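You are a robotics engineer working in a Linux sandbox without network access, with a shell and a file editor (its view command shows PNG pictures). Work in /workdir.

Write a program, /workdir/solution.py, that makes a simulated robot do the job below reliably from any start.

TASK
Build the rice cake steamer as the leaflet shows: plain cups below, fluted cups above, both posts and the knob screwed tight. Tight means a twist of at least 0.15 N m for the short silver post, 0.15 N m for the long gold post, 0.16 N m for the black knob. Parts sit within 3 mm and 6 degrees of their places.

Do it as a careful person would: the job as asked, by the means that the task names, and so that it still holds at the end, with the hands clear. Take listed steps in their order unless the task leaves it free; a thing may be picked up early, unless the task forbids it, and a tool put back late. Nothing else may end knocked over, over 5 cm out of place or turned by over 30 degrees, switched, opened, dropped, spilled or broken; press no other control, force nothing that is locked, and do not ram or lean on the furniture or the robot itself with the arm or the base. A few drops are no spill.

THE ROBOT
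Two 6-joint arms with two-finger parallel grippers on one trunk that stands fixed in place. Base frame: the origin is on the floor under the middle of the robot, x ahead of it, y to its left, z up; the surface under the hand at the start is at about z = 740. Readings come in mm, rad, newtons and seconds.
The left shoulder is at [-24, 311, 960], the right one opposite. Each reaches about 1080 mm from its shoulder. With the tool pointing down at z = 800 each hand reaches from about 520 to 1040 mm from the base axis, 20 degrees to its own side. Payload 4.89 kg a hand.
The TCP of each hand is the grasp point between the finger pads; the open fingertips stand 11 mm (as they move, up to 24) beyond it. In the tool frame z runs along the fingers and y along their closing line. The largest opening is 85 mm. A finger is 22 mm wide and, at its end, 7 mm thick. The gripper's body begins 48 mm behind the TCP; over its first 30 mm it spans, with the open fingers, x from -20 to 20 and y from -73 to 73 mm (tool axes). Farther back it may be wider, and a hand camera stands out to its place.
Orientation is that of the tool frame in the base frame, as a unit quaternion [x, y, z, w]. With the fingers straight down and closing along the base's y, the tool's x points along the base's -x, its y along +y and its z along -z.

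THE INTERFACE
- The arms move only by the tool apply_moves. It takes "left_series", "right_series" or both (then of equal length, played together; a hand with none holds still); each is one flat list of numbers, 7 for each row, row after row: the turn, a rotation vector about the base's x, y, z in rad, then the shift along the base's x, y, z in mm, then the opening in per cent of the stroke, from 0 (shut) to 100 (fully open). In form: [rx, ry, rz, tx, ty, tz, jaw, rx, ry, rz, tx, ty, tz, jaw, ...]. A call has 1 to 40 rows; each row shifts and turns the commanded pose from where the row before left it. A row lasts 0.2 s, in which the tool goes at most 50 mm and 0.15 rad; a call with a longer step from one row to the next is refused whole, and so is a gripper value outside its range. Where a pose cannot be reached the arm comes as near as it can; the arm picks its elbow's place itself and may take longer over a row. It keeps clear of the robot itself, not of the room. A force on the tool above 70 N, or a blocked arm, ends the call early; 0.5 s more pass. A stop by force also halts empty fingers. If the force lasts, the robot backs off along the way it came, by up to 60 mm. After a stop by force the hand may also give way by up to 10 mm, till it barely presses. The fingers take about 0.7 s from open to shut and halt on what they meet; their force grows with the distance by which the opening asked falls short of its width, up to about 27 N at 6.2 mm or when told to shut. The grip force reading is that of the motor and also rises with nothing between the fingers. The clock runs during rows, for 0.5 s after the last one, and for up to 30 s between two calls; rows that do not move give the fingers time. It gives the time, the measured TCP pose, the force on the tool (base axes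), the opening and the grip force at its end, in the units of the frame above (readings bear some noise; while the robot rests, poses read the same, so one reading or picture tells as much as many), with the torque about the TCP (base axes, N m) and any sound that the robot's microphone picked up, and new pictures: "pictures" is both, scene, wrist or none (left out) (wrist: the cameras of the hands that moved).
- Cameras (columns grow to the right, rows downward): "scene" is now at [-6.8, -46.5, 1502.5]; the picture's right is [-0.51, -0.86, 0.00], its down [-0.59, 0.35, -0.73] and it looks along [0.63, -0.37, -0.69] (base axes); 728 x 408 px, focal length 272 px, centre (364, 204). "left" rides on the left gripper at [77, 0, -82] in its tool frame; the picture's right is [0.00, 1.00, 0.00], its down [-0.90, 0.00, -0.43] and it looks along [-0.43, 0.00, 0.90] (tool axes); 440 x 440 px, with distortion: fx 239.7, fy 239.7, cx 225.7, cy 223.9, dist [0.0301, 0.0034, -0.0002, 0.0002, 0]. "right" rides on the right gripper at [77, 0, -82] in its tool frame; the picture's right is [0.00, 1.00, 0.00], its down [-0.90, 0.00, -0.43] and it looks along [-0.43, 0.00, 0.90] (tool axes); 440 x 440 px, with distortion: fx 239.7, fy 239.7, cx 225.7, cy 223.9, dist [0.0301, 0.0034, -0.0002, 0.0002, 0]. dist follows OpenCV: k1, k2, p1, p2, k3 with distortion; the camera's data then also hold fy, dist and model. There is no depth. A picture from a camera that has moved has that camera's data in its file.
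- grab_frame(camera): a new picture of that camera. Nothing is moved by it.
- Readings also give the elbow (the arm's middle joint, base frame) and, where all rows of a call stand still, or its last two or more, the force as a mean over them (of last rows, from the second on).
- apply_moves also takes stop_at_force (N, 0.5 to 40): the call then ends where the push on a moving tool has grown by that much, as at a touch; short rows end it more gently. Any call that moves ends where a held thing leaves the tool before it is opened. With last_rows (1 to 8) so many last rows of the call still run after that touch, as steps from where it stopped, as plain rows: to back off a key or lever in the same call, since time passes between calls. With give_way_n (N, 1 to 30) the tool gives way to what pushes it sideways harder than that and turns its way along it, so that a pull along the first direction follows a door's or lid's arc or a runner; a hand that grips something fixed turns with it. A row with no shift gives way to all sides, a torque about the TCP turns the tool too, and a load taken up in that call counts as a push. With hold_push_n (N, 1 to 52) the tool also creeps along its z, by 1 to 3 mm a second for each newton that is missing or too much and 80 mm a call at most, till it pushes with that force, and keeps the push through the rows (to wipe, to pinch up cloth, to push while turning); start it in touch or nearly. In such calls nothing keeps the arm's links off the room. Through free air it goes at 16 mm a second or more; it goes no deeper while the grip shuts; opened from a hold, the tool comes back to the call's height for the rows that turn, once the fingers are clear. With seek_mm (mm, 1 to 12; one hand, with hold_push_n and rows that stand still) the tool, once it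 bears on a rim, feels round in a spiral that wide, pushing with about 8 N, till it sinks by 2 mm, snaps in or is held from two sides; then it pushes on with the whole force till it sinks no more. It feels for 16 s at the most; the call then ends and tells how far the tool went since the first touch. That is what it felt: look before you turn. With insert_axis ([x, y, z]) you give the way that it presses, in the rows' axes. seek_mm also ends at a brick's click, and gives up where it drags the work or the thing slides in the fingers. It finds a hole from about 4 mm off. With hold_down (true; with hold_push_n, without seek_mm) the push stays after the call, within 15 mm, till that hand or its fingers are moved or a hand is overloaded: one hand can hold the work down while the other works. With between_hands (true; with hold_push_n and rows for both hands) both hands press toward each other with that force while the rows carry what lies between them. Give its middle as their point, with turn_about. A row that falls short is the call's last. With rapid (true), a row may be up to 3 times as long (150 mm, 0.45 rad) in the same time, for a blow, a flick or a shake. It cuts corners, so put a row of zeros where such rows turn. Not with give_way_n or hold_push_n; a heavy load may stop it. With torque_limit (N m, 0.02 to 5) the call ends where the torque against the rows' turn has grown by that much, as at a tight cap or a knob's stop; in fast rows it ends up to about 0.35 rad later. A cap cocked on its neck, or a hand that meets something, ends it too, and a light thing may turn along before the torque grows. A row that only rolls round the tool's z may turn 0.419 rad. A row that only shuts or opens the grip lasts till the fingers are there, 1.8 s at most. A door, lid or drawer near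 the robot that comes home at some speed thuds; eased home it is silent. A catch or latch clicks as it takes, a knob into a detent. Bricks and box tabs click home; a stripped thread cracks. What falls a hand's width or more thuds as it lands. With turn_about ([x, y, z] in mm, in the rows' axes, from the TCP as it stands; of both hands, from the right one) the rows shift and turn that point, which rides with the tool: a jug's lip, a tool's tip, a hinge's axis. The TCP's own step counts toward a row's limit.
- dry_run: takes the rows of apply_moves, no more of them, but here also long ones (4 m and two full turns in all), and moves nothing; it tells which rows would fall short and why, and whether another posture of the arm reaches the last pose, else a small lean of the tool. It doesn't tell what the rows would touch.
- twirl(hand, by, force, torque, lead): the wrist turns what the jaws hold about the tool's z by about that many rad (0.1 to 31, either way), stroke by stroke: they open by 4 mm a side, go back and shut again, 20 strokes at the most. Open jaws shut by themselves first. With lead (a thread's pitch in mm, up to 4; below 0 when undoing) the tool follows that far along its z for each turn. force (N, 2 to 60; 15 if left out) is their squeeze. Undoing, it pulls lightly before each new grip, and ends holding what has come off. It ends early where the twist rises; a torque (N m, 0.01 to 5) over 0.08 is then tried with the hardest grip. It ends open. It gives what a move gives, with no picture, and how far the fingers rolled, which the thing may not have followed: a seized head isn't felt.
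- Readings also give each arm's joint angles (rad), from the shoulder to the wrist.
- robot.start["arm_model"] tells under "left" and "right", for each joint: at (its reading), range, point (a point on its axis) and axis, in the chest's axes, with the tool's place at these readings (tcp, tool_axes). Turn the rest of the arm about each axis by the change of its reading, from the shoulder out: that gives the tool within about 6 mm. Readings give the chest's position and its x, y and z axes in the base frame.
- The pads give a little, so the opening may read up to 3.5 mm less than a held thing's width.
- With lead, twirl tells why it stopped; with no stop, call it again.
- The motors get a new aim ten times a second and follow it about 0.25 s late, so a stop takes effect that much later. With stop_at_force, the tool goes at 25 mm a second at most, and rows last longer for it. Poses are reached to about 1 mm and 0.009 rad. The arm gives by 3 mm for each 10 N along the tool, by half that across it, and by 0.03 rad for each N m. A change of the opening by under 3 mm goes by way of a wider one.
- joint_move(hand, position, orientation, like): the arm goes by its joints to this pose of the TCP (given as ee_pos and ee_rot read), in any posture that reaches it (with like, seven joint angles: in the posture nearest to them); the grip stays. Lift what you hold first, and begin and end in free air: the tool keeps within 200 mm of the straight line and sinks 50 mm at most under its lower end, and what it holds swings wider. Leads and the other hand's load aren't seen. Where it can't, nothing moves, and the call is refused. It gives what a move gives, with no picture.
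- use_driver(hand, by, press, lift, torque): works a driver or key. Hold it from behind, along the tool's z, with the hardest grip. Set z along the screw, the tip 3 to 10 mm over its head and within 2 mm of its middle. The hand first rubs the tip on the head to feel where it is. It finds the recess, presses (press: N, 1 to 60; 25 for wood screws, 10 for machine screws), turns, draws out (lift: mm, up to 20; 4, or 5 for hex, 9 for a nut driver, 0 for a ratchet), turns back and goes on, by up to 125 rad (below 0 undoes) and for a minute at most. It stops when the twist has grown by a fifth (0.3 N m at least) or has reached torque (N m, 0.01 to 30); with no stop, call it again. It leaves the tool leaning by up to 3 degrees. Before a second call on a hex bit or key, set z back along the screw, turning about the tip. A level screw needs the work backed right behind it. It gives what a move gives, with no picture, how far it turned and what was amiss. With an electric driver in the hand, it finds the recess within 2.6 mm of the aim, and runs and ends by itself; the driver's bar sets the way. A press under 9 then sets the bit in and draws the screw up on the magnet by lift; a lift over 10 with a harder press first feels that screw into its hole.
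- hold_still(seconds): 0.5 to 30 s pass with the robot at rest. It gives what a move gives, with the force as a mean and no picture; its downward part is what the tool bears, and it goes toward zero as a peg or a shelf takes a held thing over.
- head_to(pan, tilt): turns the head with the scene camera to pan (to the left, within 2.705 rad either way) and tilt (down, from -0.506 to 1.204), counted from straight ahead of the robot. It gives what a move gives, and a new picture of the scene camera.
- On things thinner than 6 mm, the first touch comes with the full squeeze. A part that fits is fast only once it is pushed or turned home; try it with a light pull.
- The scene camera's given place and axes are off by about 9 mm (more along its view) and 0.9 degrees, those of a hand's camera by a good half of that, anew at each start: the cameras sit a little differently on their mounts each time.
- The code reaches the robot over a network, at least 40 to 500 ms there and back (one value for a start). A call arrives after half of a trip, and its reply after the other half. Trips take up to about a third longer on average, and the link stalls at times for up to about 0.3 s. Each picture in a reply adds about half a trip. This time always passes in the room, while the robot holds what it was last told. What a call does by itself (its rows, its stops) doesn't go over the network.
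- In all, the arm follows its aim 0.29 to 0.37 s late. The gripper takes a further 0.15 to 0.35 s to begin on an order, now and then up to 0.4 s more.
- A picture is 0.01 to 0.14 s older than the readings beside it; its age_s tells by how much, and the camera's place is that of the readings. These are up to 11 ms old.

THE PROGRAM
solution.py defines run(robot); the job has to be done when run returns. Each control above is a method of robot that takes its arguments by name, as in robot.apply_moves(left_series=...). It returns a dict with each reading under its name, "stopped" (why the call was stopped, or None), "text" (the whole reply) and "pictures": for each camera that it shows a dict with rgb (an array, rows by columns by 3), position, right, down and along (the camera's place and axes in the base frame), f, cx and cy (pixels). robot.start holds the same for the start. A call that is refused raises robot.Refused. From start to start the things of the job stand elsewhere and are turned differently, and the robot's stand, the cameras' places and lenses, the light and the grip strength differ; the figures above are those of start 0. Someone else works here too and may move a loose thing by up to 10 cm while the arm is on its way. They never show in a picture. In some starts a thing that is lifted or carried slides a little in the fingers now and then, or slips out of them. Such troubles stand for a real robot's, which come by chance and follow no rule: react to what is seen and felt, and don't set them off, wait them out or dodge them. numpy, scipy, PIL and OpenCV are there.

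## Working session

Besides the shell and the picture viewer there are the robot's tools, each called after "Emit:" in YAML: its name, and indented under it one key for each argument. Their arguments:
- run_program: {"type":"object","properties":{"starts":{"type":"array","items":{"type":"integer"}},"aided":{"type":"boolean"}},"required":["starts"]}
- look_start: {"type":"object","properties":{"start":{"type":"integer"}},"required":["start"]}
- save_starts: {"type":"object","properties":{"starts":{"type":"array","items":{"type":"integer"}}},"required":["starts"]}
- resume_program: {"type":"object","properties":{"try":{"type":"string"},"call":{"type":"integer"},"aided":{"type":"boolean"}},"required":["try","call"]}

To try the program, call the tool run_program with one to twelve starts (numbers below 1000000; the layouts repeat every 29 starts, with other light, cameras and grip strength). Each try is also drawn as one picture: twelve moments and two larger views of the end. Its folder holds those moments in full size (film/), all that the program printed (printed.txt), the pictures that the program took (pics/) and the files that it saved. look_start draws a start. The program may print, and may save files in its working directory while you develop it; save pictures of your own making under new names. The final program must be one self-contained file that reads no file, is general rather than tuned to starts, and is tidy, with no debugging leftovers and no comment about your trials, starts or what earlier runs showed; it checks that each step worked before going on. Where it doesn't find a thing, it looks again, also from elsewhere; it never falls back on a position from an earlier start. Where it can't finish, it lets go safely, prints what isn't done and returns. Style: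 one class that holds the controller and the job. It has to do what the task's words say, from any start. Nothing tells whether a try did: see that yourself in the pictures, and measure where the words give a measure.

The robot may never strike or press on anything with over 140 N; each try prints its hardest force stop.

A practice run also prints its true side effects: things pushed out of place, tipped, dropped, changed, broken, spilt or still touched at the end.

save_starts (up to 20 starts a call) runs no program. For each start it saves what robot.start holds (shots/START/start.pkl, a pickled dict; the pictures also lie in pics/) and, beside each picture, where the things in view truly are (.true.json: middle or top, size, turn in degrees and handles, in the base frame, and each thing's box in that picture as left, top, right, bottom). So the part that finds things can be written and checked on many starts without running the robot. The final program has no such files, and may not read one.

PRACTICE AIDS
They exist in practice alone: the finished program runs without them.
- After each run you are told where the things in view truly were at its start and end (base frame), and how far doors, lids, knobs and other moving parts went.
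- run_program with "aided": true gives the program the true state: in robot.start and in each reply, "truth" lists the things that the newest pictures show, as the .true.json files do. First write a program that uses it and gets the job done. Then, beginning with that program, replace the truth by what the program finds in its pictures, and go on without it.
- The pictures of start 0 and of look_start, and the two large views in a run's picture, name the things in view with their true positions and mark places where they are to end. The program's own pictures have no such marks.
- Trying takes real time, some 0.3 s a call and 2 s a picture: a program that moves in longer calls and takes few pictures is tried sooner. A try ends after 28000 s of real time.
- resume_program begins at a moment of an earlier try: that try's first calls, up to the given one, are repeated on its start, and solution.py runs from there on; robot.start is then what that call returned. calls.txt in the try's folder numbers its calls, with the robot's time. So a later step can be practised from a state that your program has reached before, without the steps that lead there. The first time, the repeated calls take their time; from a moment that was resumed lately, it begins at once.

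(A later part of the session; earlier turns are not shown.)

```bash
cd /workdir && wc -l main.py dev.py && sed -n 1,420p main.py
```

```text
 1094 main.py
   75 dev.py
 1169 total
"""Builds the rice cake steamer with the right arm and its wrist camera.

Lengths are in mm, angles in rad. Heights of parts count from their own foot, heights in the
stack from the bench top.
"""
from types import SimpleNamespace as Record

import cv2
import numpy as np
from scipy.ndimage import map_coordinates, maximum_filter
from scipy.optimize import least_squares
from scipy.spatial.transform import Rotation

# The robot.
SHOULDER = np.array([60.0, -420.0, 960.0])
LEFT_REST = np.array([450.0, 300.0, 1080.0])
LENS_PLACE = np.array([77.0, 0.0, -81.5])
LENS_AXES = Rotation.from_matrix([[0, -0.903, -0.4297], [1, 0, 0], [0, -0.4297, 0.903]]).as_matrix()
STROKE = 85.0
FULL_STRETCH = 800.0
ROLL_RANGE = 2.85
UP = np.array([0.0, 0.0, 1.0])
STILL = np.zeros(6)

# The part of the bench that is searched, and the spots (reach, bearing in degrees) looked at for it.
FIELD_CENTRE, FIELD_HALF = SHOULDER[:2] + [620, -40], 500
SURVEY = ((420, -40), (450, 0), (700, -35), (720, -8), (700, 20), (930, 10))


def kind(colour, radius, face, top, foot=0.0, grasp=0.0, width=0.0, mouth=0.0, thread=0.0, facets=0):
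    """A sort of part: the radius and height of its widest face, its full height, the radius of its
    foot, the tool's height and opening when it is held, the height at which its bore begins, the
    length of its thread (one turn a mm) and the number of flats round it."""
    return Record(colour=colour, radius=radius, face=face, top=top, foot=foot, grasp=grasp, width=width,
                  mouth=mouth, thread=thread, facets=facets, wide=radius > 30)


KINDS = {
    'pan': kind('grey', 88, 28.6, 61),
    'cover': kind('grey', 81.2, 2.8, 38, grasp=49, width=24.5, mouth=23),
    'plate': kind('grey', 78.2, 3, 16, grasp=28.7, width=23),
    'plain cup': kind('grey', 22.5, 25, 25, foot=16, grasp=38, width=44),
    'fluted cup': kind('gold', 22.1, 25, 25, foot=16, grasp=38, width=43),
    'knob': kind('dark', 15, 18, 24, foot=15, grasp=29, width=31, thread=6, facets=8),
    'gold post': kind('gold', 11, 44, 72, foot=10, grasp=40, width=21.5, thread=4, facets=12),
    'silver post': kind('bright', 11, 34, 63, foot=10, grasp=32, width=21.5, thread=4, facets=12),
    'spacer': kind('red', 10, 24, 24, foot=10, grasp=30, width=19),
}
LOOSE = [name for name in KINDS if name != 'pan']
BORE, STUD = 3.5, 3.0
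PITCH = 2 * np.pi / 5
HOLE_CIRCLE, HOLE_RADIUS = 52.0, 19.1
DOTS = np.array([r * np.exp(1j * PITCH * (k + 0.5)) for r in (24, 60, 69) for k in range(5)])
CUP_SINK = 12.5
PLATE_DRAG = 0.045   # a post that is tightened takes the plate under it along by this angle
TWIST = 0.23         # N m: what is asked, and a margin for the noise of the reading

# The leaflet: each part with the height at which its foot ends up.
STEPS = (('spacer', 8), ('plate', 32), ('silver post', 48), ('plain cup', 22.5), ('plate', 82),
         ('gold post', 98), ('fluted cup', 72.5), ('cover', 120), ('knob', 158))


def ramp(value, low, high):
    return np.clip((value - low) / (high - low), 0, 1)


def wrap(angle, period=2 * np.pi):
    return (angle + period / 2) % period - period / 2


def heading(vector):
    return float(np.arctan2(vector[1], vector[0]))


def along(angle):
    return np.array([np.cos(angle), np.sin(angle)])


def gap(a, b):
    return float(np.linalg.norm(np.subtract(a[:2], b[:2])))


def attitude(yaw, pitch):
    """Tool axes: fingers down, the camera looking towards yaw, the tips swung forward by pitch."""
    return Rotation.from_euler('ZY', [yaw, np.pi - pitch]).as_matrix()


def stretch(place, yaw, pitch):
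    """How far upper arm and forearm must span for this pose of the tool."""
    fingers = attitude(yaw, pitch)[:, 2]
    wrist = place - 242 * fingers - SHOULDER
    swing = heading(wrist) - np.arcsin(min(1.0, 127 / np.hypot(*wrist[:2])))
    across = np.append(along(swing + np.pi / 2), 0)
    link = np.cross(fingers, across)
    return np.linalg.norm(wrist - 127 * across - 100 * link / np.linalg.norm(link))


def within_reach(place, yaw, pitch):
    """The place itself, or the nearest one towards the shoulder that the arm can reach."""
    inward = np.append(along(heading(SHOULDER - place)), 0)
    for _ in range(2):
        place = place + inward * max(0.0, stretch(place, yaw, pitch) - FULL_STRETCH - 4)
    return place


def tip_length(opening):
    return float(np.interp(opening, [30, 45, 85], [24, 22, 11]))


def annulus(inner, outer, step):
    n = int(outer / step) + 1
    r = np.hypot(*np.mgrid[-n:n + 1, -n:n + 1]) * step
    weights = ramp(r, outer + step / 2, outer - step / 2)
    return weights * ramp(r, inner - step / 2, inner + step / 2) if inner > 0 else weights


def local_mean(image, seen, weights, least=0.55):
    """The weighted mean of an image round each cell, over those cells that were seen."""
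    weights = (weights / weights.sum()).astype(np.float32)
    total, cover = (cv2.filter2D(layer, -1, weights, borderType=cv2.BORDER_CONSTANT) for layer in (image, seen))
    return total / np.maximum(cover, least)


def circle(radius, height, count=72):
    return np.c_[radius * along(np.arange(count) * 2 * np.pi / count).T, np.full(count, height)]


def level_grid(centre, height, half, step):
    ticks = np.arange(-half, half + step / 2, step)
    x, y = np.meshgrid(centre[0] + ticks, centre[1] + ticks)
    return np.stack([x, y, np.full_like(x, height)], -1)


def lying_pose(shape):
    """For a part on its side: the slope of its axis, and how far along the axis and how high
    above the bench it is gripped."""
    if shape.radius < 20:
        return 0.0, max(14.0, shape.face / 2), shape.radius
    slope = np.arctan2(shape.radius - shape.foot, shape.face)
    return slope, shape.face, shape.radius * np.cos(slope)


def lying_outline(shape, direction, step):
    """The outline from above of a part on its side, as a picture centred on where it is gripped."""
    slope, middle, _ = lying_pose(shape)
    axes = Rotation.from_euler('ZY', [direction, np.pi / 2 - slope]).as_matrix()
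    pieces = [(circle(shape.foot, 0), circle(shape.radius, shape.face)),
              (circle(STUD, shape.face), circle(STUD, shape.top))]
    n = int((max(shape.top - middle, 30) + 10) / step)
    outline = np.zeros((2 * n + 1, 2 * n + 1), np.uint8)
    for piece in pieces:
        corners = ((np.vstack(piece) - middle * UP) @ axes.T)[:, :2] / step + n
        cv2.fillConvexPoly(outline, cv2.convexHull(np.round(16 * corners).astype(np.int32)), 1, shift=4)
    return outline


class SteamerBuilder:
    """The controller of the arm and the job that it does.

    A step that goes wrong but can be tried again raises RuntimeError; a part that is not to be
    had raises LookupError.
    """

    def __init__(self, robot):
        self.robot = robot
        self.state = robot.start
        self.opening = STROKE
        self.aim = self.tcp               # where the tool is commanded to be
        self.doubt = np.ones(3)           # the variance of that, in units of the arm's own scatter
        self.mount = np.zeros(6)          # how the camera is off its drawing: shift and turn
        self.green = [-0.4, -0.2, 4.3]    # the bench's colour as this camera shows it
        self.table = 740.0
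        self.bench = None                 # the bench top's outline, a grid of spots and the room at each
        self.parts = []                   # the loose parts that stand on the bench
        self.misses = []                  # the parts that were tried for in vain
        self.held = None
        self.picky = True                 # whether a part that sits oddly in the fingers is taken anew
        self.axis = None                  # where the pan's rod stands
        self.facing = 0.0
        self.rod_top = KINDS['pan'].top
        self.disc = kind('grey', KINDS['pan'].radius, KINDS['pan'].face, 0)
        self.grow = 0.0                   # how much larger the stack's top disc looks than it is
        self.tiers = []                   # the heights of the plates on the rod
        self.holes = 0.0                  # the direction of the top plate's first hole
        self.filled = set()
        self.redone = set()

    # ------------------------------------------------------------------ motion

    @property
    def tcp(self):
        return np.array(self.state['right_ee_pos'], float)

    @property
    def axes(self):
        return Rotation.from_quat(self.state['right_ee_rot']).as_matrix()

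    @property
    def angles(self):
        """Yaw, unwrapped by the joints, and pitch of the tool."""
        axes, joints = self.axes, self.state['right_joint angles']
        rough = joints[0] - joints[6]
        yaw = rough + wrap(heading(axes[:, 1]) - np.pi / 2 - rough)
        return yaw, float(np.arctan2(axes[:2, 2] @ along(yaw), -axes[2, 2]))

    def follow(self, rows, options):
        """Keeps track of the commanded place, which stops and pushes change by unknown amounts."""
        way, stopped = np.sum(rows, 0)[3:], self.state['stopped']
        self.aim = self.aim + way
        error = self.tcp - self.aim
        if 'hold_push_n' in options:
            error[2] -= 0.3 * self.state['right_wrist_force'][2]
        if stopped and 'stop_at_force' in options and 'line' in stopped:
            unit = way / np.linalg.norm(way)
            self.aim, self.doubt = self.aim + unit * (unit @ error), np.maximum(self.doubt, np.abs(unit))
        elif not stopped and 'hold_push_n' in options and 'seek_mm' not in options:
            self.aim[2], self.doubt[2] = self.aim[2] + error[2], 1.0
        elif stopped or 'seek_mm' in options or np.linalg.norm(error) > 7:
            self.aim, self.doubt = self.aim + error, np.ones(3)
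        elif way.any():
            self.doubt = self.doubt / (1 + self.doubt)
            self.aim = self.aim + self.doubt * error

    def play(self, rows, **options):
        """Runs rows of turn and shift with the present opening; returns why they stopped, if so."""
        jaw = 100 * self.opening / STROKE
        for first in range(0, len(rows), 40):
            batch = rows[first:first + 40]
            self.state = self.robot.apply_moves(right_series=[float(v) for row in batch for v in (*row, jaw)], **options)
            self.follow(batch, options)
            if self.held and self.opening == 0 and self.state['right_width'] < self.held.width - 8:
                lost, self.held = self.held, None
                raise RuntimeError(f'the {lost.name} slipped out of the fingers')
            if self.state['stopped']:
                break
        return self.state['stopped']

    @staticmethod
    def leg(start, end):
        """Poses (x, y, z, yaw, pitch) from one to the other, eased in and out and kept within reach."""
        count = max(2, int(np.ceil(max(np.linalg.norm((end - start)[:3]) / 30, np.linalg.norm((end - start)[3:]) / 0.085))))
        while True:
            poses = start + np.outer(1 - np.cos(np.linspace(0, np.pi, count + 1)), end - start) / 2
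            for pose in poses[1:]:
                pose[:3] = within_reach(pose[:3], *pose[3:])
            if np.linalg.norm(np.diff(poses[:, :3], axis=0), axis=1).max() < 49 or count > 150:
                return list(poses[1:])
            count += 2

    def move(self, *goals):
        """Goes through poses given as (place, yaw, pitch)."""
        poses = [np.append(self.aim, self.angles)]
        for place, yaw, pitch in goals:
            poses += self.leg(poses[-1], np.append(within_reach(place, yaw, pitch), [yaw, pitch]))
        frames = Rotation.from_matrix([self.axes] + [attitude(*pose[3:]) for pose in poses[1:]])
        rows = np.c_[(frames[1:] * frames[:-1].inv()).as_rotvec(), np.diff(poses, axis=0)[:, :3]]
        if self.play([*rows, STILL]):
            raise RuntimeError(f'a move was stopped ({self.state["stopped"]})')
        if np.linalg.norm(self.tcp - poses[-1][:3]) > 10:
            raise RuntimeError('a move fell short')

    def shift(self, offset, step=25.0, **options):
        """Moves in a straight line without turning, by at most step a row."""
        count = max(1, int(np.ceil(np.linalg.norm(offset) / step)))
        return self.play([[0, 0, 0, *np.divide(offset, count)]] * count + [STILL], **options)

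    def roll(self, angle, step, rise=0.0, **options):
        """Turns about the vertical, by at most step a row."""
        count = max(1, int(np.ceil(abs(angle) / step)))
        return self.play([[0, 0, angle / count, 0, 0, rise / count]] * count, **options)

    def grip(self, opening):
        self.opening = opening
        self.play([STILL])
        return self.state['right_width']

    def safe_height(self, start, end):
        """The height of the tool at which it and its load pass over everything on this way."""
        hang = max(26.0, np.linalg.norm(self.held.foot)) if self.held else 26.0
        top = KINDS['gold post'].top
        if self.axis is not None:
            way = np.linspace(start[:2], end[:2], 40)
            if np.linalg.norm(way - self.axis, axis=1).min() < KINDS['pan'].radius + 100:
                top = max(top, self.rod_top)
        return self.table + top + hang + 18

    def travel(self, place, yaw, pitch):
        """Goes to a pose by way of a height that clears the bench."""
        height = self.safe_height(self.aim, place)
        goals = []
        if self.aim[2] < height - 3:
            goals.append((np.append(self.aim[:2], height), *self.angles))
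        if place[2] < height - 3:
            goals.append((np.append(place[:2], height), yaw, pitch))
        self.move(*goals, (place, yaw, pitch))

    # ------------------------------------------------------------------ the camera

    def picture(self):
        """A picture from the wrist, with its colours sorted relative to the green of the bench."""
        shot = self.robot.grab_frame(camera='right')['pictures']['right']
        view = Record(rgb=shot['rgb'].astype(np.float32), tcp=self.tcp, axes=self.axes,
                      focal=np.array([shot['f'], shot['fy']]), centre=np.array([shot['cx'], shot['cy']]),
                      dist=np.array(shot['dist']), opening=self.state['right_width'])
        red, light, blue = np.moveaxis(np.log(cv2.GaussianBlur(view.rgb, (0, 0), 0.7) + 6), -1, 0)
        red, blue = red - light, blue - light
        green = (red + blue < -0.25) & (red < -0.05) & (blue > -0.6) & (light > np.log(35))
        if green.sum() > 8000:
            self.green = [np.median(channel[green]) for channel in (red, blue, light)]
        red, blue, light = (a - b for a, b in zip((red, blue, light), self.green))
        colours = {'red': ramp(red + blue, 0.6, 1.0), 'gold': ramp(-blue, 0.2, 0.5) * ramp(red, 0.15, 0.35)}
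        grey = ramp(red + blue, 0.1, 0.25) * (1 - colours['red']) * ramp(-blue, 0.3, 0.1)
        view.colours = dict(colours, grey=grey, bright=grey * ramp(light, -0.1, 0.2),
                            dark=grey * ramp(light, 0.15, -0.1),
                            bench=ramp(red + blue, 0.25, 0.1) * ramp(red, 0.3, 0.15))
        return view

    def camera(self, view, mount=None):
        mount = self.mount if mount is None else mount
        return (view.tcp + view.axes @ (LENS_PLACE + mount[:3]),
                view.axes @ LENS_AXES @ Rotation.from_rotvec(mount[3:]).as_matrix())

    def project(self, view, points, mount=None):
        place, axes = self.camera(view, mount)
        seen = (points - place) @ axes
        x, y = np.moveaxis(np.clip(seen[..., :2] / np.maximum(seen[..., 2:], 1), -2, 2), -1, 0)
        k1, k2, p1, p2, k3 = view.dist
        r = x * x + y * y
        scale = 1 + r * (k1 + r * (k2 + r * k3))
        return np.stack([x * scale + 2 * p1 * x * y + p2 * (r + 2 * x * x),
                         y * scale + 2 * p2 * x * y + p1 * (r + 2 * y * y)], -1) * view.focal + view.centre

    def blank(self, mask, view, points):
        cv2.fillConvexPoly(mask, cv2.convexHull(np.round(self.project(view, points)).astype(np.int32)), 0)

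    def unhidden(self, view):
        """Which pixels the gripper leaves free."""
        mask = np.ones(view.rgb.shape[:2], np.float32)
        half, tip = view.opening / 2, tip_length(view.opening)
        pad = [(12, half - 0.5, tip + 1), (12, half + 10, tip + 1), (12, half - 0.5, tip - 40), (15, half + 20, tip - 36)]
        link = [(14, half, tip - 40), (20, half + 30, tip - 38), (22, 5, -70), (22, 76, -70)]
        body = [(40, 0, -60), (40, 45, -60), (40, 0, -70)]
        for piece in (pad, link, body):
            for side in (-1, 1):
                corners = np.array([(front * x, side * y, z) for x, y, z in piece for front in (-1, 1)])
                self.blank(mask, view, view.tcp + corners @ view.axes.T)
        return mask

    def beside_load(self, view):
        """Which pixels neither the gripper nor its load hides."""
        mask = self.unhidden(view)
        if self.held:
            shape = KINDS[self.held.name]
            outline = np.vstack([circle(shape.radius + 3, -z) for z in (0, shape.face)]) + self.held.foot
            self.blank(mask, view, view.tcp + outline @ view.axes.T)
        return mask

    def beside_stack(self, view):
        """Which pixels neither the gripper nor the steamer hides."""
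        mask = self.unhidden(view)
        if self.axis is not None:
            rings = [circle(KINDS['pan'].radius + 1, KINDS['pan'].face), circle(8, self.rod_top + 3),
                     circle(self.disc.radius + 1, self.disc.face + 14)]
            self.blank(mask, view, np.vstack(rings) + np.append(self.axis, self.table))
        return mask

    @staticmethod
    def sample(image, pixels):
        return cv2.remap(image, pixels.astype(np.float32), None, cv2.INTER_LINEAR)

    def look_at(self, xy, distance, yaw, pitch):
        """Takes a picture of a spot on the bench, leaning the hand out as far as the reach needs."""
        sight = LENS_PLACE + distance * np.array([-0.146, 0, 0.989])
        while True:
            place = np.append(xy, self.table) - attitude(yaw, pitch) @ sight
            if stretch(place, yaw, pitch) < FULL_STRETCH - 10 or pitch > 0.9:
                break
            pitch += 0.05
        self.travel(place, yaw, pitch)
        return self.picture()

    # ------------------------------------------------------------------ recognising parts

    def on_bench(self, points):
        """How far points lie inside the bench's outline."""
        if self.bench is None:
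            return np.full(points.shape[:-1], np.inf)
        return self.sample(self.bench.inside, (points[..., :2] - FIELD_CENTRE + FIELD_HALF) / 4)

    def top_view(self, views, masks, colour, height, centre, half, step):
        """Merges views on a level grid: where they show this colour, and where nothing in the way."""
        grid = level_grid(centre, self.table + height, half, step)
        alike, clear, weight = (np.zeros(grid.shape[:2], np.float32) for _ in range(3))
        for view, mask in zip(views, masks):
            lens, pixels = self.camera(view)[0], self.project(view, grid)
            free = self.sample(mask, pixels)
            share = free * (300 / np.linalg.norm(grid - lens, axis=-1)) ** 4
            same, bench = (self.sample(view.colours[name], pixels) for name in (colour, 'bench'))
            beyond_edge = self.on_bench(lens + (grid - lens) * (1 + height / (lens[2] - self.table - height))) < 2
            alike += share * same
            clear = np.maximum(clear, free * np.maximum(np.maximum(bench, beyond_edge), 0.4 * (1 - same)))
            weight += share
        return Record(xy=grid[..., :2], alike=alike / (weight + 1e-6), clear=clear.astype(np.float32),
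                      seen=(weight > 1e-4).astype(np.float32), possible=self.on_bench(grid) > 8)

    def likeness(self, views, masks, shape, centre, half, step):
        """For each spot of a grid, how well a part of this shape standing there fits the views."""
        top = self.top_view(views, masks, shape.colour, shape.face, centre, half, step)

        def mean(image, inner, outer):
            return local_mean(image, top.seen, annulus(inner, outer, step), 0.4 if shape.wide else 0.55)

        inner = shape.radius - 8 if shape.wide else 5 * (shape is KINDS['gold post'])
        score = mean(top.alike, inner, shape.radius - 1.5) * mean(top.clear, shape.radius + 2, shape.radius + 8)
        if shape is KINDS['plate']:
            score *= ramp(mean(top.clear, 42, 62), 0.15, 0.35)
        elif shape is KINDS['cover'] or shape is KINDS['pan']:
            score *= ramp(mean(top.clear, 42, 62), 0.3, 0.1)
        return top.xy, score * top.possible
```

```bash
cd /workdir && cat dev.py off.py tchart.py show.py; ls; ls runs
```

```text
import pickle, sys, traceback
np.set_printoptions(precision=1, suppress=True, linewidth=200)
TN = {'steamer water pan':'pan','red spacer':'spacer','five-hole plate':'plate','short silver post':'silver post','long gold post':'gold post','black knob':'knob','plain silver cup':'plain cup','fluted gold cup':'fluted cup','cone drip cover':'cover'}
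def caller(k):
    f = sys._getframe(k); out = []
    while f and len(out) < 2:
        if f.f_code.co_name not in ('play', 'wrapped', '<genexpr>', '<listcomp>'): out.append(f.f_code.co_name)
        f = f.f_back
    return out
class Spy:
    def __init__(s, r, log): s.r = r; s.start = r.start; s.Refused = r.Refused; s.n = 0; s.log = log; s.truth = []
    def __getattr__(s, name):
        def f(**kw):
            out = getattr(s.r, name)(**kw); s.n += 1; s.last = out
            if name == 'grab_frame': s.truth = out.get('truth', [])
            else:
                extra = [l[:130] for l in out['text'].split('\n') if l and not l.startswith(('left_', 'right_', 'chest', 'head', 'clock', 'right joints', 'left joints'))]
                s.log.write(f"  #{s.n} t={out['clock']} {'<'.join(caller(2))} rows={len(kw.get('right_series', []))//7} {({k: v for k, v in kw.items() if 'series' not in k}) or ''} p={out['right_ee_pos']} F={out['right_wrist_force']} Tz={out['right_wrist_torque'][2]} w={out['right_width']} g={out['right_gripper_force']} q7={out['right_joint angles'][6]} {extra or ''}\n"); s.log.flush()
            return out
        return f
class Dev(SteamerBuilder):
    def __init__(s, robot):
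        s.log = open('log.txt', 'w'); super().__init__(Spy(robot, s.log))
    def note(s, *a):
        s.log.write(f'{s.robot.n} ' + ' '.join(f'{x:.2f}' if isinstance(x, (float, np.floating)) else str(x) for x in a) + '\n'); s.log.flush()
    def true(s, name, near):
        T = [t for t in s.robot.truth if TN.get(t['name']) == name]
        return min(T, key=lambda t: np.linalg.norm(np.subtract(t['centre'][:len(near)], near))) if T else None
    def picture(s):
        v = super().picture(); tag = caller(2)[0]
        st = {k: x for k, x in vars(s).items() if k not in ('robot', 'log', 'state', 'bench')}
        if s.bench: st['bench'] = Record(inside=np.minimum(s.bench.inside, 255).astype(np.uint8))
        pickle.dump(dict(shot=s.robot.last['pictures']['right'], state={k: x for k, x in s.state.items() if k != 'pictures'}, truth=s.robot.truth, me=st), open(f'v{s.robot.n:04d}_{tag}.pkl', 'wb'))
        return v
    def fit_rings(s, view, mask, rings, origin, *a, **k):
        r = super().fit_rings(view, mask, rings, origin, *a, **k); tag = caller(2)[0]; extra = []
        if tag == 'check_hold':
            t = s.true(s.held.name, s.tcp)
            extra = [s.held.name, 'tilt', np.degrees(r.tilt)] + (['true', abs(t['tilt'] - abs(np.degrees(s.angles[1])))] if t else [])
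        if tag == 'find_stack':
            t = s.true('pan', origin); extra = ['err', r.origin[:2] - t['centre'][:2]] if t else []
        s.note('fit', tag, r.support, 'd', float(np.linalg.norm(r.origin - origin)), 'grow', float(r.grow), *extra); return r
    def measure(s, view, name, xy):
        r = super().measure(view, name, xy); t = s.true(name, xy)
        s.note('measure', name, xy, *(['NONE', t and t['centre']] if r is None else ['err', r - t['centre'][:2]] if t else [r])); return r
    def calibrate(s, xy):
        r = super().calibrate(xy); s.note('calib', r, s.table, s.mount[:3], s.mount[3:] * 1000); return r
    def chart(s, *a):
        super().chart(*a); s.note('chart', [(p.name, *map(int, p.xy), round(float(p.score), 2)) for p in s.parts])
    def find_holes(s):
        old = s.holes; v = super().find_holes(); t = s.true('plate', [*s.axis, 745 + s.tiers[-1]])
        s.note('holes', np.degrees(s.holes - old), np.degrees(wrap(np.radians(t['yaw'] + 18) - s.holes, PITCH)) if t else ''); return v
    def lower(s, *a):
        r = super().lower(*a); s.note('lower', s.held.name, r); return r
    def detect_lying(s, *a):
        r = super().detect_lying(*a); s.note('LYING', vars(r)); return r
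    def set_aside(s):
        s.note('ASIDE', s.held.name, s.held.lean); super().set_aside(); s.note('at', s.parts[-1].xy)
    def take_out(s, *a):
        s.note('TAKEOUT', *a); super().take_out(*a)
    def withdraw(s):
        s.note('WITHDRAW'); s.picture(); super().withdraw()
    def tighten(s, name, seat):
        s.tw, s.turned = [], 0.0; r = super().tighten(name, seat); s.note('TIGHT' if r else 'NOT TIGHT', name, s.turned, 'z', s.tcp[2] - s.table - seat - KINDS[name].grasp, s.tw); return r
    def roll(s, angle, *a, **k):
        b = s.angles[0]; r = super().roll(angle, *a, **k)
        if 'hold_push_n' in k: s.turned += b - s.angles[0]
        if 'hold_down' in k: s.tw.append(int(round(100 * s.state['right_wrist_torque'][2])))
        elif r: s.tw.append('stop')
        return r
def run(robot):
    d = Dev(robot)
    try: d.build(); d.find_stack()
    except Exception: print(traceback.format_exc()[-900:])
import pickle,glob,copy,sys,numpy as np,cv2
import main as m
from main import *
np.set_printoptions(precision=2,suppress=True,linewidth=190)
TN = {'steamer water pan':'pan','red spacer':'spacer','five-hole plate':'plate','short silver post':'silver post','long gold post':'gold post','black knob':'knob','plain silver cup':'plain cup','fluted gold cup':'fluted cup','cone drip cover':'cover'}
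def load(f):
    d=pickle.load(open(f,'rb'))
    r=Record(start=d['state'],grab_frame=lambda camera:{'pictures':{'right':d['shot']}})
    b=SteamerBuilder(r); vars(b).update(d['me'])
    if b.bench: b.bench.inside=b.bench.inside.astype(np.float32)
    if hasattr(b.disc,'radius'): b.disc.wide=True
    v=b.picture(); v.shot=d['shot']; v.truth=d['truth']; return b,v
def files(p): return sorted(glob.glob(p))
from off import *
import time
for run in sys.argv[1:]:
    F=files(run+'/v*look_at.pkl')[:6]; b,_=load(files(run+'/v*pick.pkl')[0]); b.axis=None; b.bench=None
    V=[load(f)[1] for f in F]; t=time.time(); b.chart(V)
    T={(TN[t['name']],*t['centre'][:2]) for v in V for t in v.truth if t['name'] in TN}
    ok=[p for p in b.parts if any(t[0]==p.name and gap(t[1:],p.xy)<6 for t in T)]
    print(run,len(T),len(ok),'min %.2f'%min(p.score for p in ok),'extra',[(p.name,*map(int,p.xy),round(float(p.score),2)) for p in b.parts if not any(p is q for q in ok)],'missing',[t for t in T if not any(t[0]==p.name and gap(t[1:],p.xy)<6 for p in ok)],'%.1fs'%(time.time()-t))
cv2.imwrite('/tmp/m.png',np.hstack([np.minimum(b.bench.inside,255),np.minimum(b.bench.room.reshape(b.bench.inside.shape)*2,255)]))
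import sys,re,numpy as np
for d in sys.argv[1:]:
    print('==',d); out=[]
    for l in open(d+'/log.txt'):
        l=l.strip()
        if l.startswith('#'):
            if 'stopped' in l and 'force on the tool changed' not in l and 'torque grew' not in l or 'sound' in l or 'heard' in l: out.append(l[:40]+l[l.index('q7'):][:200])
            continue
        m=re.match(r'(\d+) +inhand (\S+) (.*) err \[(.*)\] tilt (\S+) pitch (\S+)',l)
        if m:
            e=np.array(m[4].split(),float)
            if np.abs(e).max()>1.5 or abs(float(m[5])-abs(float(m[6])))>2.5: out.append(l)
            continue
        if ' measure ' in l:
            m=re.match(r'.*\] \[(.*)\] \[(.*)\]',l)
            if m and np.abs(np.array(m[1].split(),float)-np.array(m[2].split(','),float)[:2]).max()<1.1: continue
        if ' chart ' in l: continue
        out.append(l[:120])
    print(' | '.join(out))
base.py
cal.py
circ.py
col.py
collect.py
crops.py
dev.py
exp1.py
hist.py
lay.py
main.py
main_v1.py
mont.py
mounts.pkl
off.py
ov.py
pics
runs
short.sh
shots
show.py
solution.py
start0
tcal.py
tchart.py
tcups.py
tdet.py
thand.py
vis.py
vt.py
002_start1
004_start0
005_start0
006_start0
007_start0
008_start0
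009_start0
010_start0
011_start0
012_start1
012_start20
012_start4
013_start10
013_start11
013_start13
013_start19
013_start2
013_start9
014_start0
015_start0
015_start3
016_start1
016_start3
016_start4
016_start9
017_start9
```

```bash
cd /workdir && sed -n 420,760p main.py
```

```text
    def detect(self, views, centre, half, names, step=2.0):
        """The parts that stand in a square of the bench, best first."""
        masks = [self.beside_stack(view) for view in views]
        found = []
        for name in names:
            grid, score = self.likeness(views, masks, KINDS[name], centre, half, step)
            for i, j in np.argwhere((score == maximum_filter(score, 9)) & (score > 0.55)):
                found.append(Record(name=name, xy=grid[i, j], score=score[i, j]))
        kept = []
        for part in sorted(found, key=lambda p: -p.score - 0.3 * KINDS[p.name].wide):
            if all(gap(part.xy, other.xy) > KINDS[part.name].radius + KINDS[other.name].radius - 6 for other in kept):
                kept.append(part)
        return kept

    def detect_lying(self, views, name, centre, half, step):
        """The best match for a part of this kind on its side: where it is gripped, which way its top points."""
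        shape = KINDS[name]
        top = self.top_view(views, [self.beside_stack(view) for view in views], shape.colour,
                            lying_pose(shape)[2], centre, half, step)
        allowed = top.possible * ramp(local_mean(top.alike, top.seen, annulus(0, 7, step)), 0.2, 0.5)
        for other in self.parts:
            if other.score > 0.85 and not self.missed(other):
                allowed[np.linalg.norm(top.xy - other.xy, axis=-1) < KINDS[other.name].radius] = 0
        best = Record(score=0.0)
        for direction in np.radians(np.arange(0, 360, 6 * step)):
            outline = lying_outline(shape, direction, step)
            outside = step * cv2.distanceTransform(1 - outline, cv2.DIST_L2, 5)
            score = (allowed * local_mean(top.seen - top.clear, top.seen, outline, 0.8)
                     * local_mean(top.clear, top.seen, (outside > 1) & (outside < 6), 0.8))
            if score.max() > best.score:
                best = Record(score=score.max(), direction=direction, xy=top.xy.reshape(-1, 2)[score.argmax()])
        return best

    def fit_rings(self, view, mask, rings, origin, axes=np.eye(3), channel=0, **ranges):
        """Fits rings about an origin to the edges in one colour channel of a picture.

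        A ring is (radius, height, side), side being 1 if it is lighter inside, -1 if darker and 0 if
        either; of a ring below the origin only the near side counts. The keywords x, y, z, tilt_x,
        tilt_y and grow (of the radii) name what is free, and how far. Gives the pose found, and as
        support the share of the visible outline that lies on an edge.
        """
        local = np.vstack([circle(radius, height) for radius, height, _ in rings])
        radial = np.vstack([circle(1, 0) for _ in rings])
        sides = np.repeat([ring[2] for ring in rings], len(local) // len(rings))[:, None]
        limits = np.array(list(ranges.values()), float)
        sight = self.camera(view)[0] - origin
        visible = (local[:, 2] >= 0) | (radial @ axes.T @ sight > 0.2 * np.linalg.norm(sight))

        def pose(values):
            free = dict(zip(ranges, values))
            x, y, z, tilt_x, tilt_y, grow = (free.get(key, 0.0) for key in ('x', 'y', 'z', 'tilt_x', 'tilt_y', 'grow'))
            return Record(origin=origin + axes @ [x, y, z], grow=grow, tilt=np.hypot(tilt_x, tilt_y), support=0.0,
                          axes=axes @ Rotation.from_rotvec([tilt_x, tilt_y, 0]).as_matrix())

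        def outline(values, offset=0.0):
            now = pose(values)
            return self.project(view, now.origin + (local + now.grow * radial + offset) @ now.axes.T)

        def misfit(values):
            return np.sum((outline(values) - pixels) * normal, 1)

        values = np.zeros(len(ranges))
        for search in (True, False, False):
            pixels = outline(values)
            normal = (outline(values, 0.1 * np.cross(UP, radial)) - pixels)[:, ::-1] * [1, -1]
            normal *= np.sign(np.sum((outline(values, 0.1 * radial) - pixels) * normal, 1))[:, None]
            normal /= np.linalg.norm(normal, axis=1)[:, None] + 1e-12
            slopes = np.array([misfit(values + step) for step in np.diag(limits)])
            span = np.ceil(1 + np.abs(slopes).sum(0).max()) if search else 1.5
            line = pixels[:, None] + np.arange(-span - 0.5, span + 0.6, 0.25)[:, None] * normal[:, None]
            level = map_coordinates(view.rgb[..., channel], [line[..., 1], line[..., 0]], order=3, mode='nearest')
            free = (self.sample(mask, line) > 0.99) & visible[:, None]
            falls = (level[:, :-4] - level[:, 4:]) * (free[:, :-4] & free[:, 4:]) / (level.mean(1)[:, None] + 20)
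            falls = np.where(sides == 0, np.abs(falls), falls * sides)
            if search:
                most = 20 if len(ranges) < 4 else 5
                ticks = [np.linspace(-1, 1, 2 * int(min(np.abs(slope).max() / 0.7, most)) + 3) for slope in slopes]
                trials = np.stack(np.meshgrid(*ticks), -1).reshape(-1, len(values))
                columns = np.clip(np.round((trials @ slopes + span) * 4).astype(int), 0, falls.shape[1] - 1)
                values = limits * trials[np.tanh(falls / 0.12)[np.arange(len(local)), columns].sum(1).argmax()]
                continue
            peak = falls.argmax(1)
            good = free.all(1) & (falls.max(1) > 0.035) & (peak > 0) & (peak < falls.shape[1] - 1)
            if good.sum() < 8:
                return pose(values)
            result = least_squares(lambda v: (misfit(v) - (peak / 4 - span))[good], values,
                                   loss='cauchy', f_scale=0.5, x_scale=limits)
            values = result.x
        found = pose(values)
        found.support = np.sum(np.abs(result.fun) < 1.0) / max(free.all(1).sum(), 12)
        return found

    def measure(self, view, name, xy):
        """The exact place of a part that stands near xy, or None if its outline is not there."""
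        shape, mask = KINDS[name], self.unhidden(view)
        if name == 'knob':
            grid, score = self.likeness([view], [mask], shape, xy, 30, 0.5)
            score[np.linalg.norm(grid - xy, axis=-1) > 6] = 0
            return grid[score > score.max() - 0.02].mean(0) if score.max() > 0.7 else None
        rings = [(shape.radius, shape.face, 1)]
        if name in ('spacer', 'plate', 'cover'):
            rings.append((BORE, shape.top, -1))
        found = self.fit_rings(view, mask, rings, np.append(xy, self.table), x=4, y=4, grow=0.5)
        return found.origin[:2] if found.support > 0.45 and abs(found.grow) < 1.5 else None

    def plate_turn(self, view, xy):
        """The direction of a hole of a plate that lies on the bench."""
        pixels = self.project(view, circle(HOLE_CIRCLE, 3, 180) + np.append(xy, self.table))[None]
        free, bench = self.sample(self.unhidden(view), pixels)[0], self.sample(view.colours['bench'], pixels)[0]
        waves = along(np.arange(180) * np.pi / 18)
        weights = np.linalg.lstsq(np.c_[waves.T, np.ones(180)] * free[:, None], bench * free, rcond=None)[0]
        return heading(weights) / 5

    # ------------------------------------------------------------------ calibration

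    def plate_dots(self, view, xy):
        """The small holes of a plate near xy: their indices in DOTS, and their places as x + iy."""
        grid = level_grid(xy, self.table + 3, 110, 0.4)
        pixels = self.project(view, grid)
        free = self.sample(cv2.erode(self.unhidden(view), np.ones((9, 9)), borderValue=0), pixels)
        light = np.log(self.sample(view.rgb.mean(2), pixels) + 10)
        depth = cv2.morphologyEx(light, cv2.MORPH_BLACKHAT, cv2.getStructuringElement(cv2.MORPH_ELLIPSE, (21, 21)))
        count, labels, stats, _ = cv2.connectedComponentsWithStats((depth > 0.35).astype(np.uint8))
        spots = []
        for i in range(1, count):
            if 40 < stats[i, 4] < 220 and stats[i, 2:4].max() < 20 and free[labels == i].min() > 0.9:
                patch = cv2.dilate((labels == i).astype(np.uint8), np.ones((3, 3))) > 0
                spots.append(np.average(grid[patch][:, :2], 0, 1 - np.exp(-depth[patch])) @ [1, 1j])
        spots, best, most = np.array(spots), None, 7
        for first in spots:
            for second in spots:
                scale = (second - first) / (DOTS[6] - DOTS[5])
                model = first + scale * (DOTS - DOTS[5])
                if 0.88 < abs(scale) < 1.12 and abs(model.mean() - xy @ [1, 1j]) < 40:
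                    distance = np.abs(model[:, None] - spots)
                    met = distance.min(1) < 2.5
                    if met.sum() > most:
                        most = met.sum()
                        best = Record(index=np.flatnonzero(met), spots=spots[distance.argmin(1)[met]],
                                      centre=model.mean(), turn=np.angle(scale))
        return best

    def calibrate(self, xy):
        """Finds how the camera sits on the hand, from the small holes of a plate seen from all round."""
        radial = heading(xy - SHOULDER[:2])
        sightings = []
        for turn, pitch, distance in ((0, 0, 240), (1.3, 0, 230), (0, 0.5, 250), (-1.3, 0, 230), (-0.3, 0, 185)):
            view = self.look_at(xy, distance, radial + turn, pitch)
            dots = self.plate_dots(view, xy)
            if dots:
                sightings.append((view, dots))
        if len(sightings) < 4:
            return False
        first = sightings[0][1]
        pairs = []
        for view, dots in sightings:
            steps = int(np.round((dots.turn - first.turn) / PITCH))
            spots = np.c_[dots.spots.real, dots.spots.imag, np.full(len(dots.spots), self.table + 3)]
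            pairs.append((view, DOTS[dots.index] * np.exp(1j * PITCH * steps), self.project(view, spots)))

        def misfit(values):
            errors = [[(values[2] - self.table) * 2]]
            for view, model, pixels in pairs:
                turned = model * np.exp(1j * values[3])
                points = values[:3] + np.c_[turned.real, turned.imag, np.full(len(model), 3)]
                errors.append((self.project(view, points, values[4:]) - pixels).ravel())
            return np.concatenate(errors)

        result = least_squares(misfit, [first.centre.real, first.centre.imag, self.table, first.turn, *self.mount],
                               loss='soft_l1', f_scale=0.3, x_scale='jac')
        if np.std(result.fun) > 0.45:
            return False
        self.table, self.mount = result.x[2], result.x[4:]
        return True

    # ------------------------------------------------------------------ the map of the bench

    def survey(self, twist):
        """Pictures of the whole field from above; twist swings all the viewpoints round the shoulder."""
        self.opening = STROKE
        spots = [(reach, np.radians(degrees) + twist) for reach, degrees in SURVEY]
        return [self.look_at(SHOULDER[:2] + reach * along(angle), 400, angle + 2 * twist, -0.15) for reach, angle in spots]

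    def chart(self, views):
        """Finds the bench's outline, the parts on it and the room between the other things."""
        grid = level_grid(FIELD_CENTRE, self.table, FIELD_HALF, 4)
        shown = [self.sample(view.colours['bench'] * self.unhidden(view), self.project(view, grid)) for view in views]
        green = (np.max(shown, 0) > 0.4).astype(np.uint8)
        _, labels, stats, _ = cv2.connectedComponentsWithStats(cv2.morphologyEx(green, cv2.MORPH_OPEN, np.ones((5, 5))))
        rows, columns = np.nonzero((labels > 0) & (stats[labels, 4] >= stats[1:, 4].max(initial=0) / 20))
        outline = np.zeros_like(green)
        if len(rows):
            cv2.fillConvexPoly(outline, cv2.convexHull(np.c_[columns, rows].astype(np.int32)), 1)
        self.bench = Record(inside=4 * cv2.distanceTransform(outline, cv2.DIST_L2, 5), spots=grid[..., :2].reshape(-1, 2))
        self.parts = self.detect(views, FIELD_CENTRE, FIELD_HALF, KINDS if self.axis is None else LOOSE)
        for part in self.parts:
            if part.score > 0.8:
                green[np.linalg.norm(grid[..., :2] - part.xy, axis=-1) < KINDS[part.name].radius + 20] = 1
        self.bench.room = 4 * cv2.distanceTransform(cv2.medianBlur(green, 5) * outline, cv2.DIST_L2, 5).ravel()

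    def take_note(self, view, xy):
        """Brings the map up to date with the parts that a picture shows round a spot."""
        for new in self.detect([view], xy, 200, LOOSE):
            old = next((p for p in self.parts if p.name == new.name and gap(p.xy, new.xy) < KINDS[p.name].radius), None)
            if old and new.score > min(old.score, 0.8):
                old.xy, old.score = new.xy, max(old.score, new.score)
            elif not old and new.score > 0.78:
                self.parts.append(new)

    def look_round(self, xy):
        self.opening = STROKE
        self.take_note(self.look_at(xy, 360, heading(xy - SHOULDER[:2]), -0.1), xy)

    def missed(self, part):
        return sum(miss.name == part.name and gap(miss.xy, part.xy) < 15 for miss in self.misses)

    def prepare(self):
        """Parks the left arm, calibrates the camera and finds the pan and the parts."""
        way = LEFT_REST - self.state['left_ee_pos']
        count = int(np.linalg.norm(way) / 35) + 1
        self.state = self.robot.apply_moves(left_series=[0, 0, 0, *map(float, way / count), 100] * count)
        calibrated = False
        for twist in (0.0, 0.12, -0.12):
            views = self.survey(twist)
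            if not calibrated:
                plates = self.detect(views, FIELD_CENTRE, FIELD_HALF, ['plate'], 4.0)[:2]
                calibrated = any(self.calibrate(p.xy) for p in sorted(plates, key=lambda p: gap(p.xy, SHOULDER)))
            self.chart(views)
            pans = [part for part in self.parts if part.name == 'pan']
            if calibrated and pans:
                self.axis, self.facing = pans[0].xy, heading(pans[0].xy)
                self.parts = [part for part in self.parts if part.name != 'pan']
                return
        raise LookupError('the pan and a plate were not both found')

    # ------------------------------------------------------------------ picking up and putting down

    def clearance(self, part, place, axes, opening):
        """The least distance between the hand, here and on its way down, and all things but this part."""
        half, tip = opening / 2, tip_length(opening)
        points = [(x, side * y, z) for side in (-1, 1) for depth, y, z in (
            (11, half, tip), (11, half + 8, tip), (12, half + 14, tip - 22), (18, half + 28, tip - 44),
            (20, (half + 100) / 2, -50), (20, 73, -78), (38, 20, -88), (42, 30, -140), (42, 30, -200))
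            for x in (-depth, 0, depth)]
        points += [(x, y, z) for x, z in ((65, -80), (99, -80), (99, -120), (-56, -78), (-56, -128)) for y in (-25, 0, 25)]
        points = place + np.array(points) @ axes.T
        pillars = [(self.axis, KINDS['pan'].radius, KINDS['pan'].face), (self.axis, 12, self.rod_top),
                   (self.axis, self.disc.radius, self.disc.face + 18)]
        for other in self.parts:
            if other is not part:
                shape = KINDS[other.name]
                pillars += [(other.xy, shape.radius, shape.face + 6), (other.xy, min(13, shape.radius), shape.top)]
                if other.name == 'cover':
                    pillars.append((other.xy, 50, 18))
        return min(np.maximum(np.linalg.norm(points[:, :2] - xy, axis=1) - radius, points[:, 2] - self.table - top).min()
                   for xy, radius, top in pillars)

    def grasp_place(self, name, xy, yaw, pitch):
        """Where the tool stands to hold a part; a leaning hand takes it with the corner of its pads."""
        shape, axes = KINDS[name], attitude(yaw, pitch)
        tip = tip_length(shape.width)
        corner = 11 * np.clip(pitch / 0.78, -1, 1)
        contact = np.append(xy, self.table + shape.grasp - tip + (11 - abs(corner)) * abs(np.sin(pitch)))
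        return contact - axes @ [corner, 0, tip]

    @staticmethod
    def leaning_yaw(xy, pitch):
        """The yaw at which a hand with this pitch has its wrist towards the shoulder."""
        return heading(xy - SHOULDER[:2]) + (0.25 - np.pi if pitch < -0.1 else 0.0)

    def plan_grasp(self, part):
        """Yaw and pitch for a grasp: upright if it can be reached, and clear of the neighbours."""
        upright = [(self.facing + turn, 0.0) for turn in np.arange(-1.6, 1.61, 0.1)]
        leaning = [(self.leaning_yaw(part.xy, -lean) + turn, -lean)
                   for lean in np.arange(0.2, 0.95, 0.05) for turn in (0, 0.2, 0.4)]
        best, merit = None, -np.inf
        for yaw, pitch in upright + leaning:
            place = self.grasp_place(part.name, part.xy, yaw, pitch)
            if stretch(place + 20 * UP, yaw, pitch) < FULL_STRETCH - 3:
                room = self.clearance(part, place, attitude(yaw, pitch), KINDS[part.name].width + 16)
                value = min(room, 14) + min(room - 3, 0) * 10 - (30 - 10 * pitch if pitch else 3 * abs(yaw - self.facing))
                if value > merit:
                    best, merit = (yaw, pitch), value
        return best

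    def pick(self, part):
        """One attempt to take a part from where the map has it; tells whether it is in the hand."""
        shape, plan = KINDS[part.name], self.plan_grasp(part)
        if plan is None:
            return False
        yaw, pitch = plan
        back = attitude(yaw, pitch / 2)[:, 2] / attitude(yaw, pitch / 2)[2, 2]
        self.opening = STROKE if shape.wide else shape.width + 16
        self.travel(self.grasp_place(part.name, part.xy, yaw, pitch) + back * (118 - shape.grasp), yaw, pitch)
        view = self.picture()
        self.take_note(view, part.xy)
        xy = self.measure(view, part.name, part.xy)
        if xy is None:
            return False
        turn = self.plate_turn(view, xy) if part.name == 'plate' else 0.0
        place = self.grasp_place(part.name, xy, yaw, pitch)
        self.opening = shape.width + 16
        self.move((place + back * (shape.top - shape.grasp + 30), yaw, pitch))
        touched = self.shift(place - self.aim, 4, stop_at_force=5)
        again = None if touched else self.measure(self.picture(), part.name, xy)
        if again is None or gap(again, xy) > 2.5 or abs(self.grip(0) - shape.width) > 3:
            self.grip(shape.width + 16)
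            self.shift(back * 40, 10)
            return False
        foot = self.axes.T @ (np.append(xy, self.table) - self.tcp) * [1, 0, 1]
        self.take_hold(part.name, foot, self.angles[1], turn - self.angles[0])
        self.parts = [other for other in self.parts if other is not part]
        self.shift(back * 12, 6)
        return True

    def take_hold(self, name, foot, lean, turn=0.0):
        """Notes a load: its foot in tool axes, the pitch at which it is upright, and its turn from the yaw."""
        self.held = Record(name=name, foot=foot, lean=lean, turn=turn, width=self.state['right_width'])

    def check_hold(self, view, foot_shows=True):
        """Makes sure that the load has not slid or tipped in the fingers."""
        name, shape = self.held.name, KINDS[self.held.name]
        if name == 'knob' or not self.picky:
            return
        rings = [(shape.radius - 0.3 * (not shape.wide), 0, 0)]
        if shape.wide:
            rings.append((BORE, shape.top - shape.face, -1))
        elif foot_shows:
            rings.append((shape.foot, -shape.face, 0))
        axes = view.axes * [1, -1, -1]
        origin = self.foot() + axes[:, 2] * shape.face
        found = self.fit_rings(view, self.unhidden(view), rings, origin, axes, 2 * (shape.colour in ('gold', 'red')),
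                               x=2, z=4, tilt_x=0.13, tilt_y=0.13)
        limit = np.radians(4 if 'cup' in name else 5)
        if found.support < 0.4 or found.tilt > limit or np.linalg.norm(found.origin - origin) > 4.5:
            raise RuntimeError(f'the {name} has shifted in the fingers')

    def let_go(self, rise):
        name, self.held = self.held.name, None
        self.grip(KINDS[name].width + 9)
```

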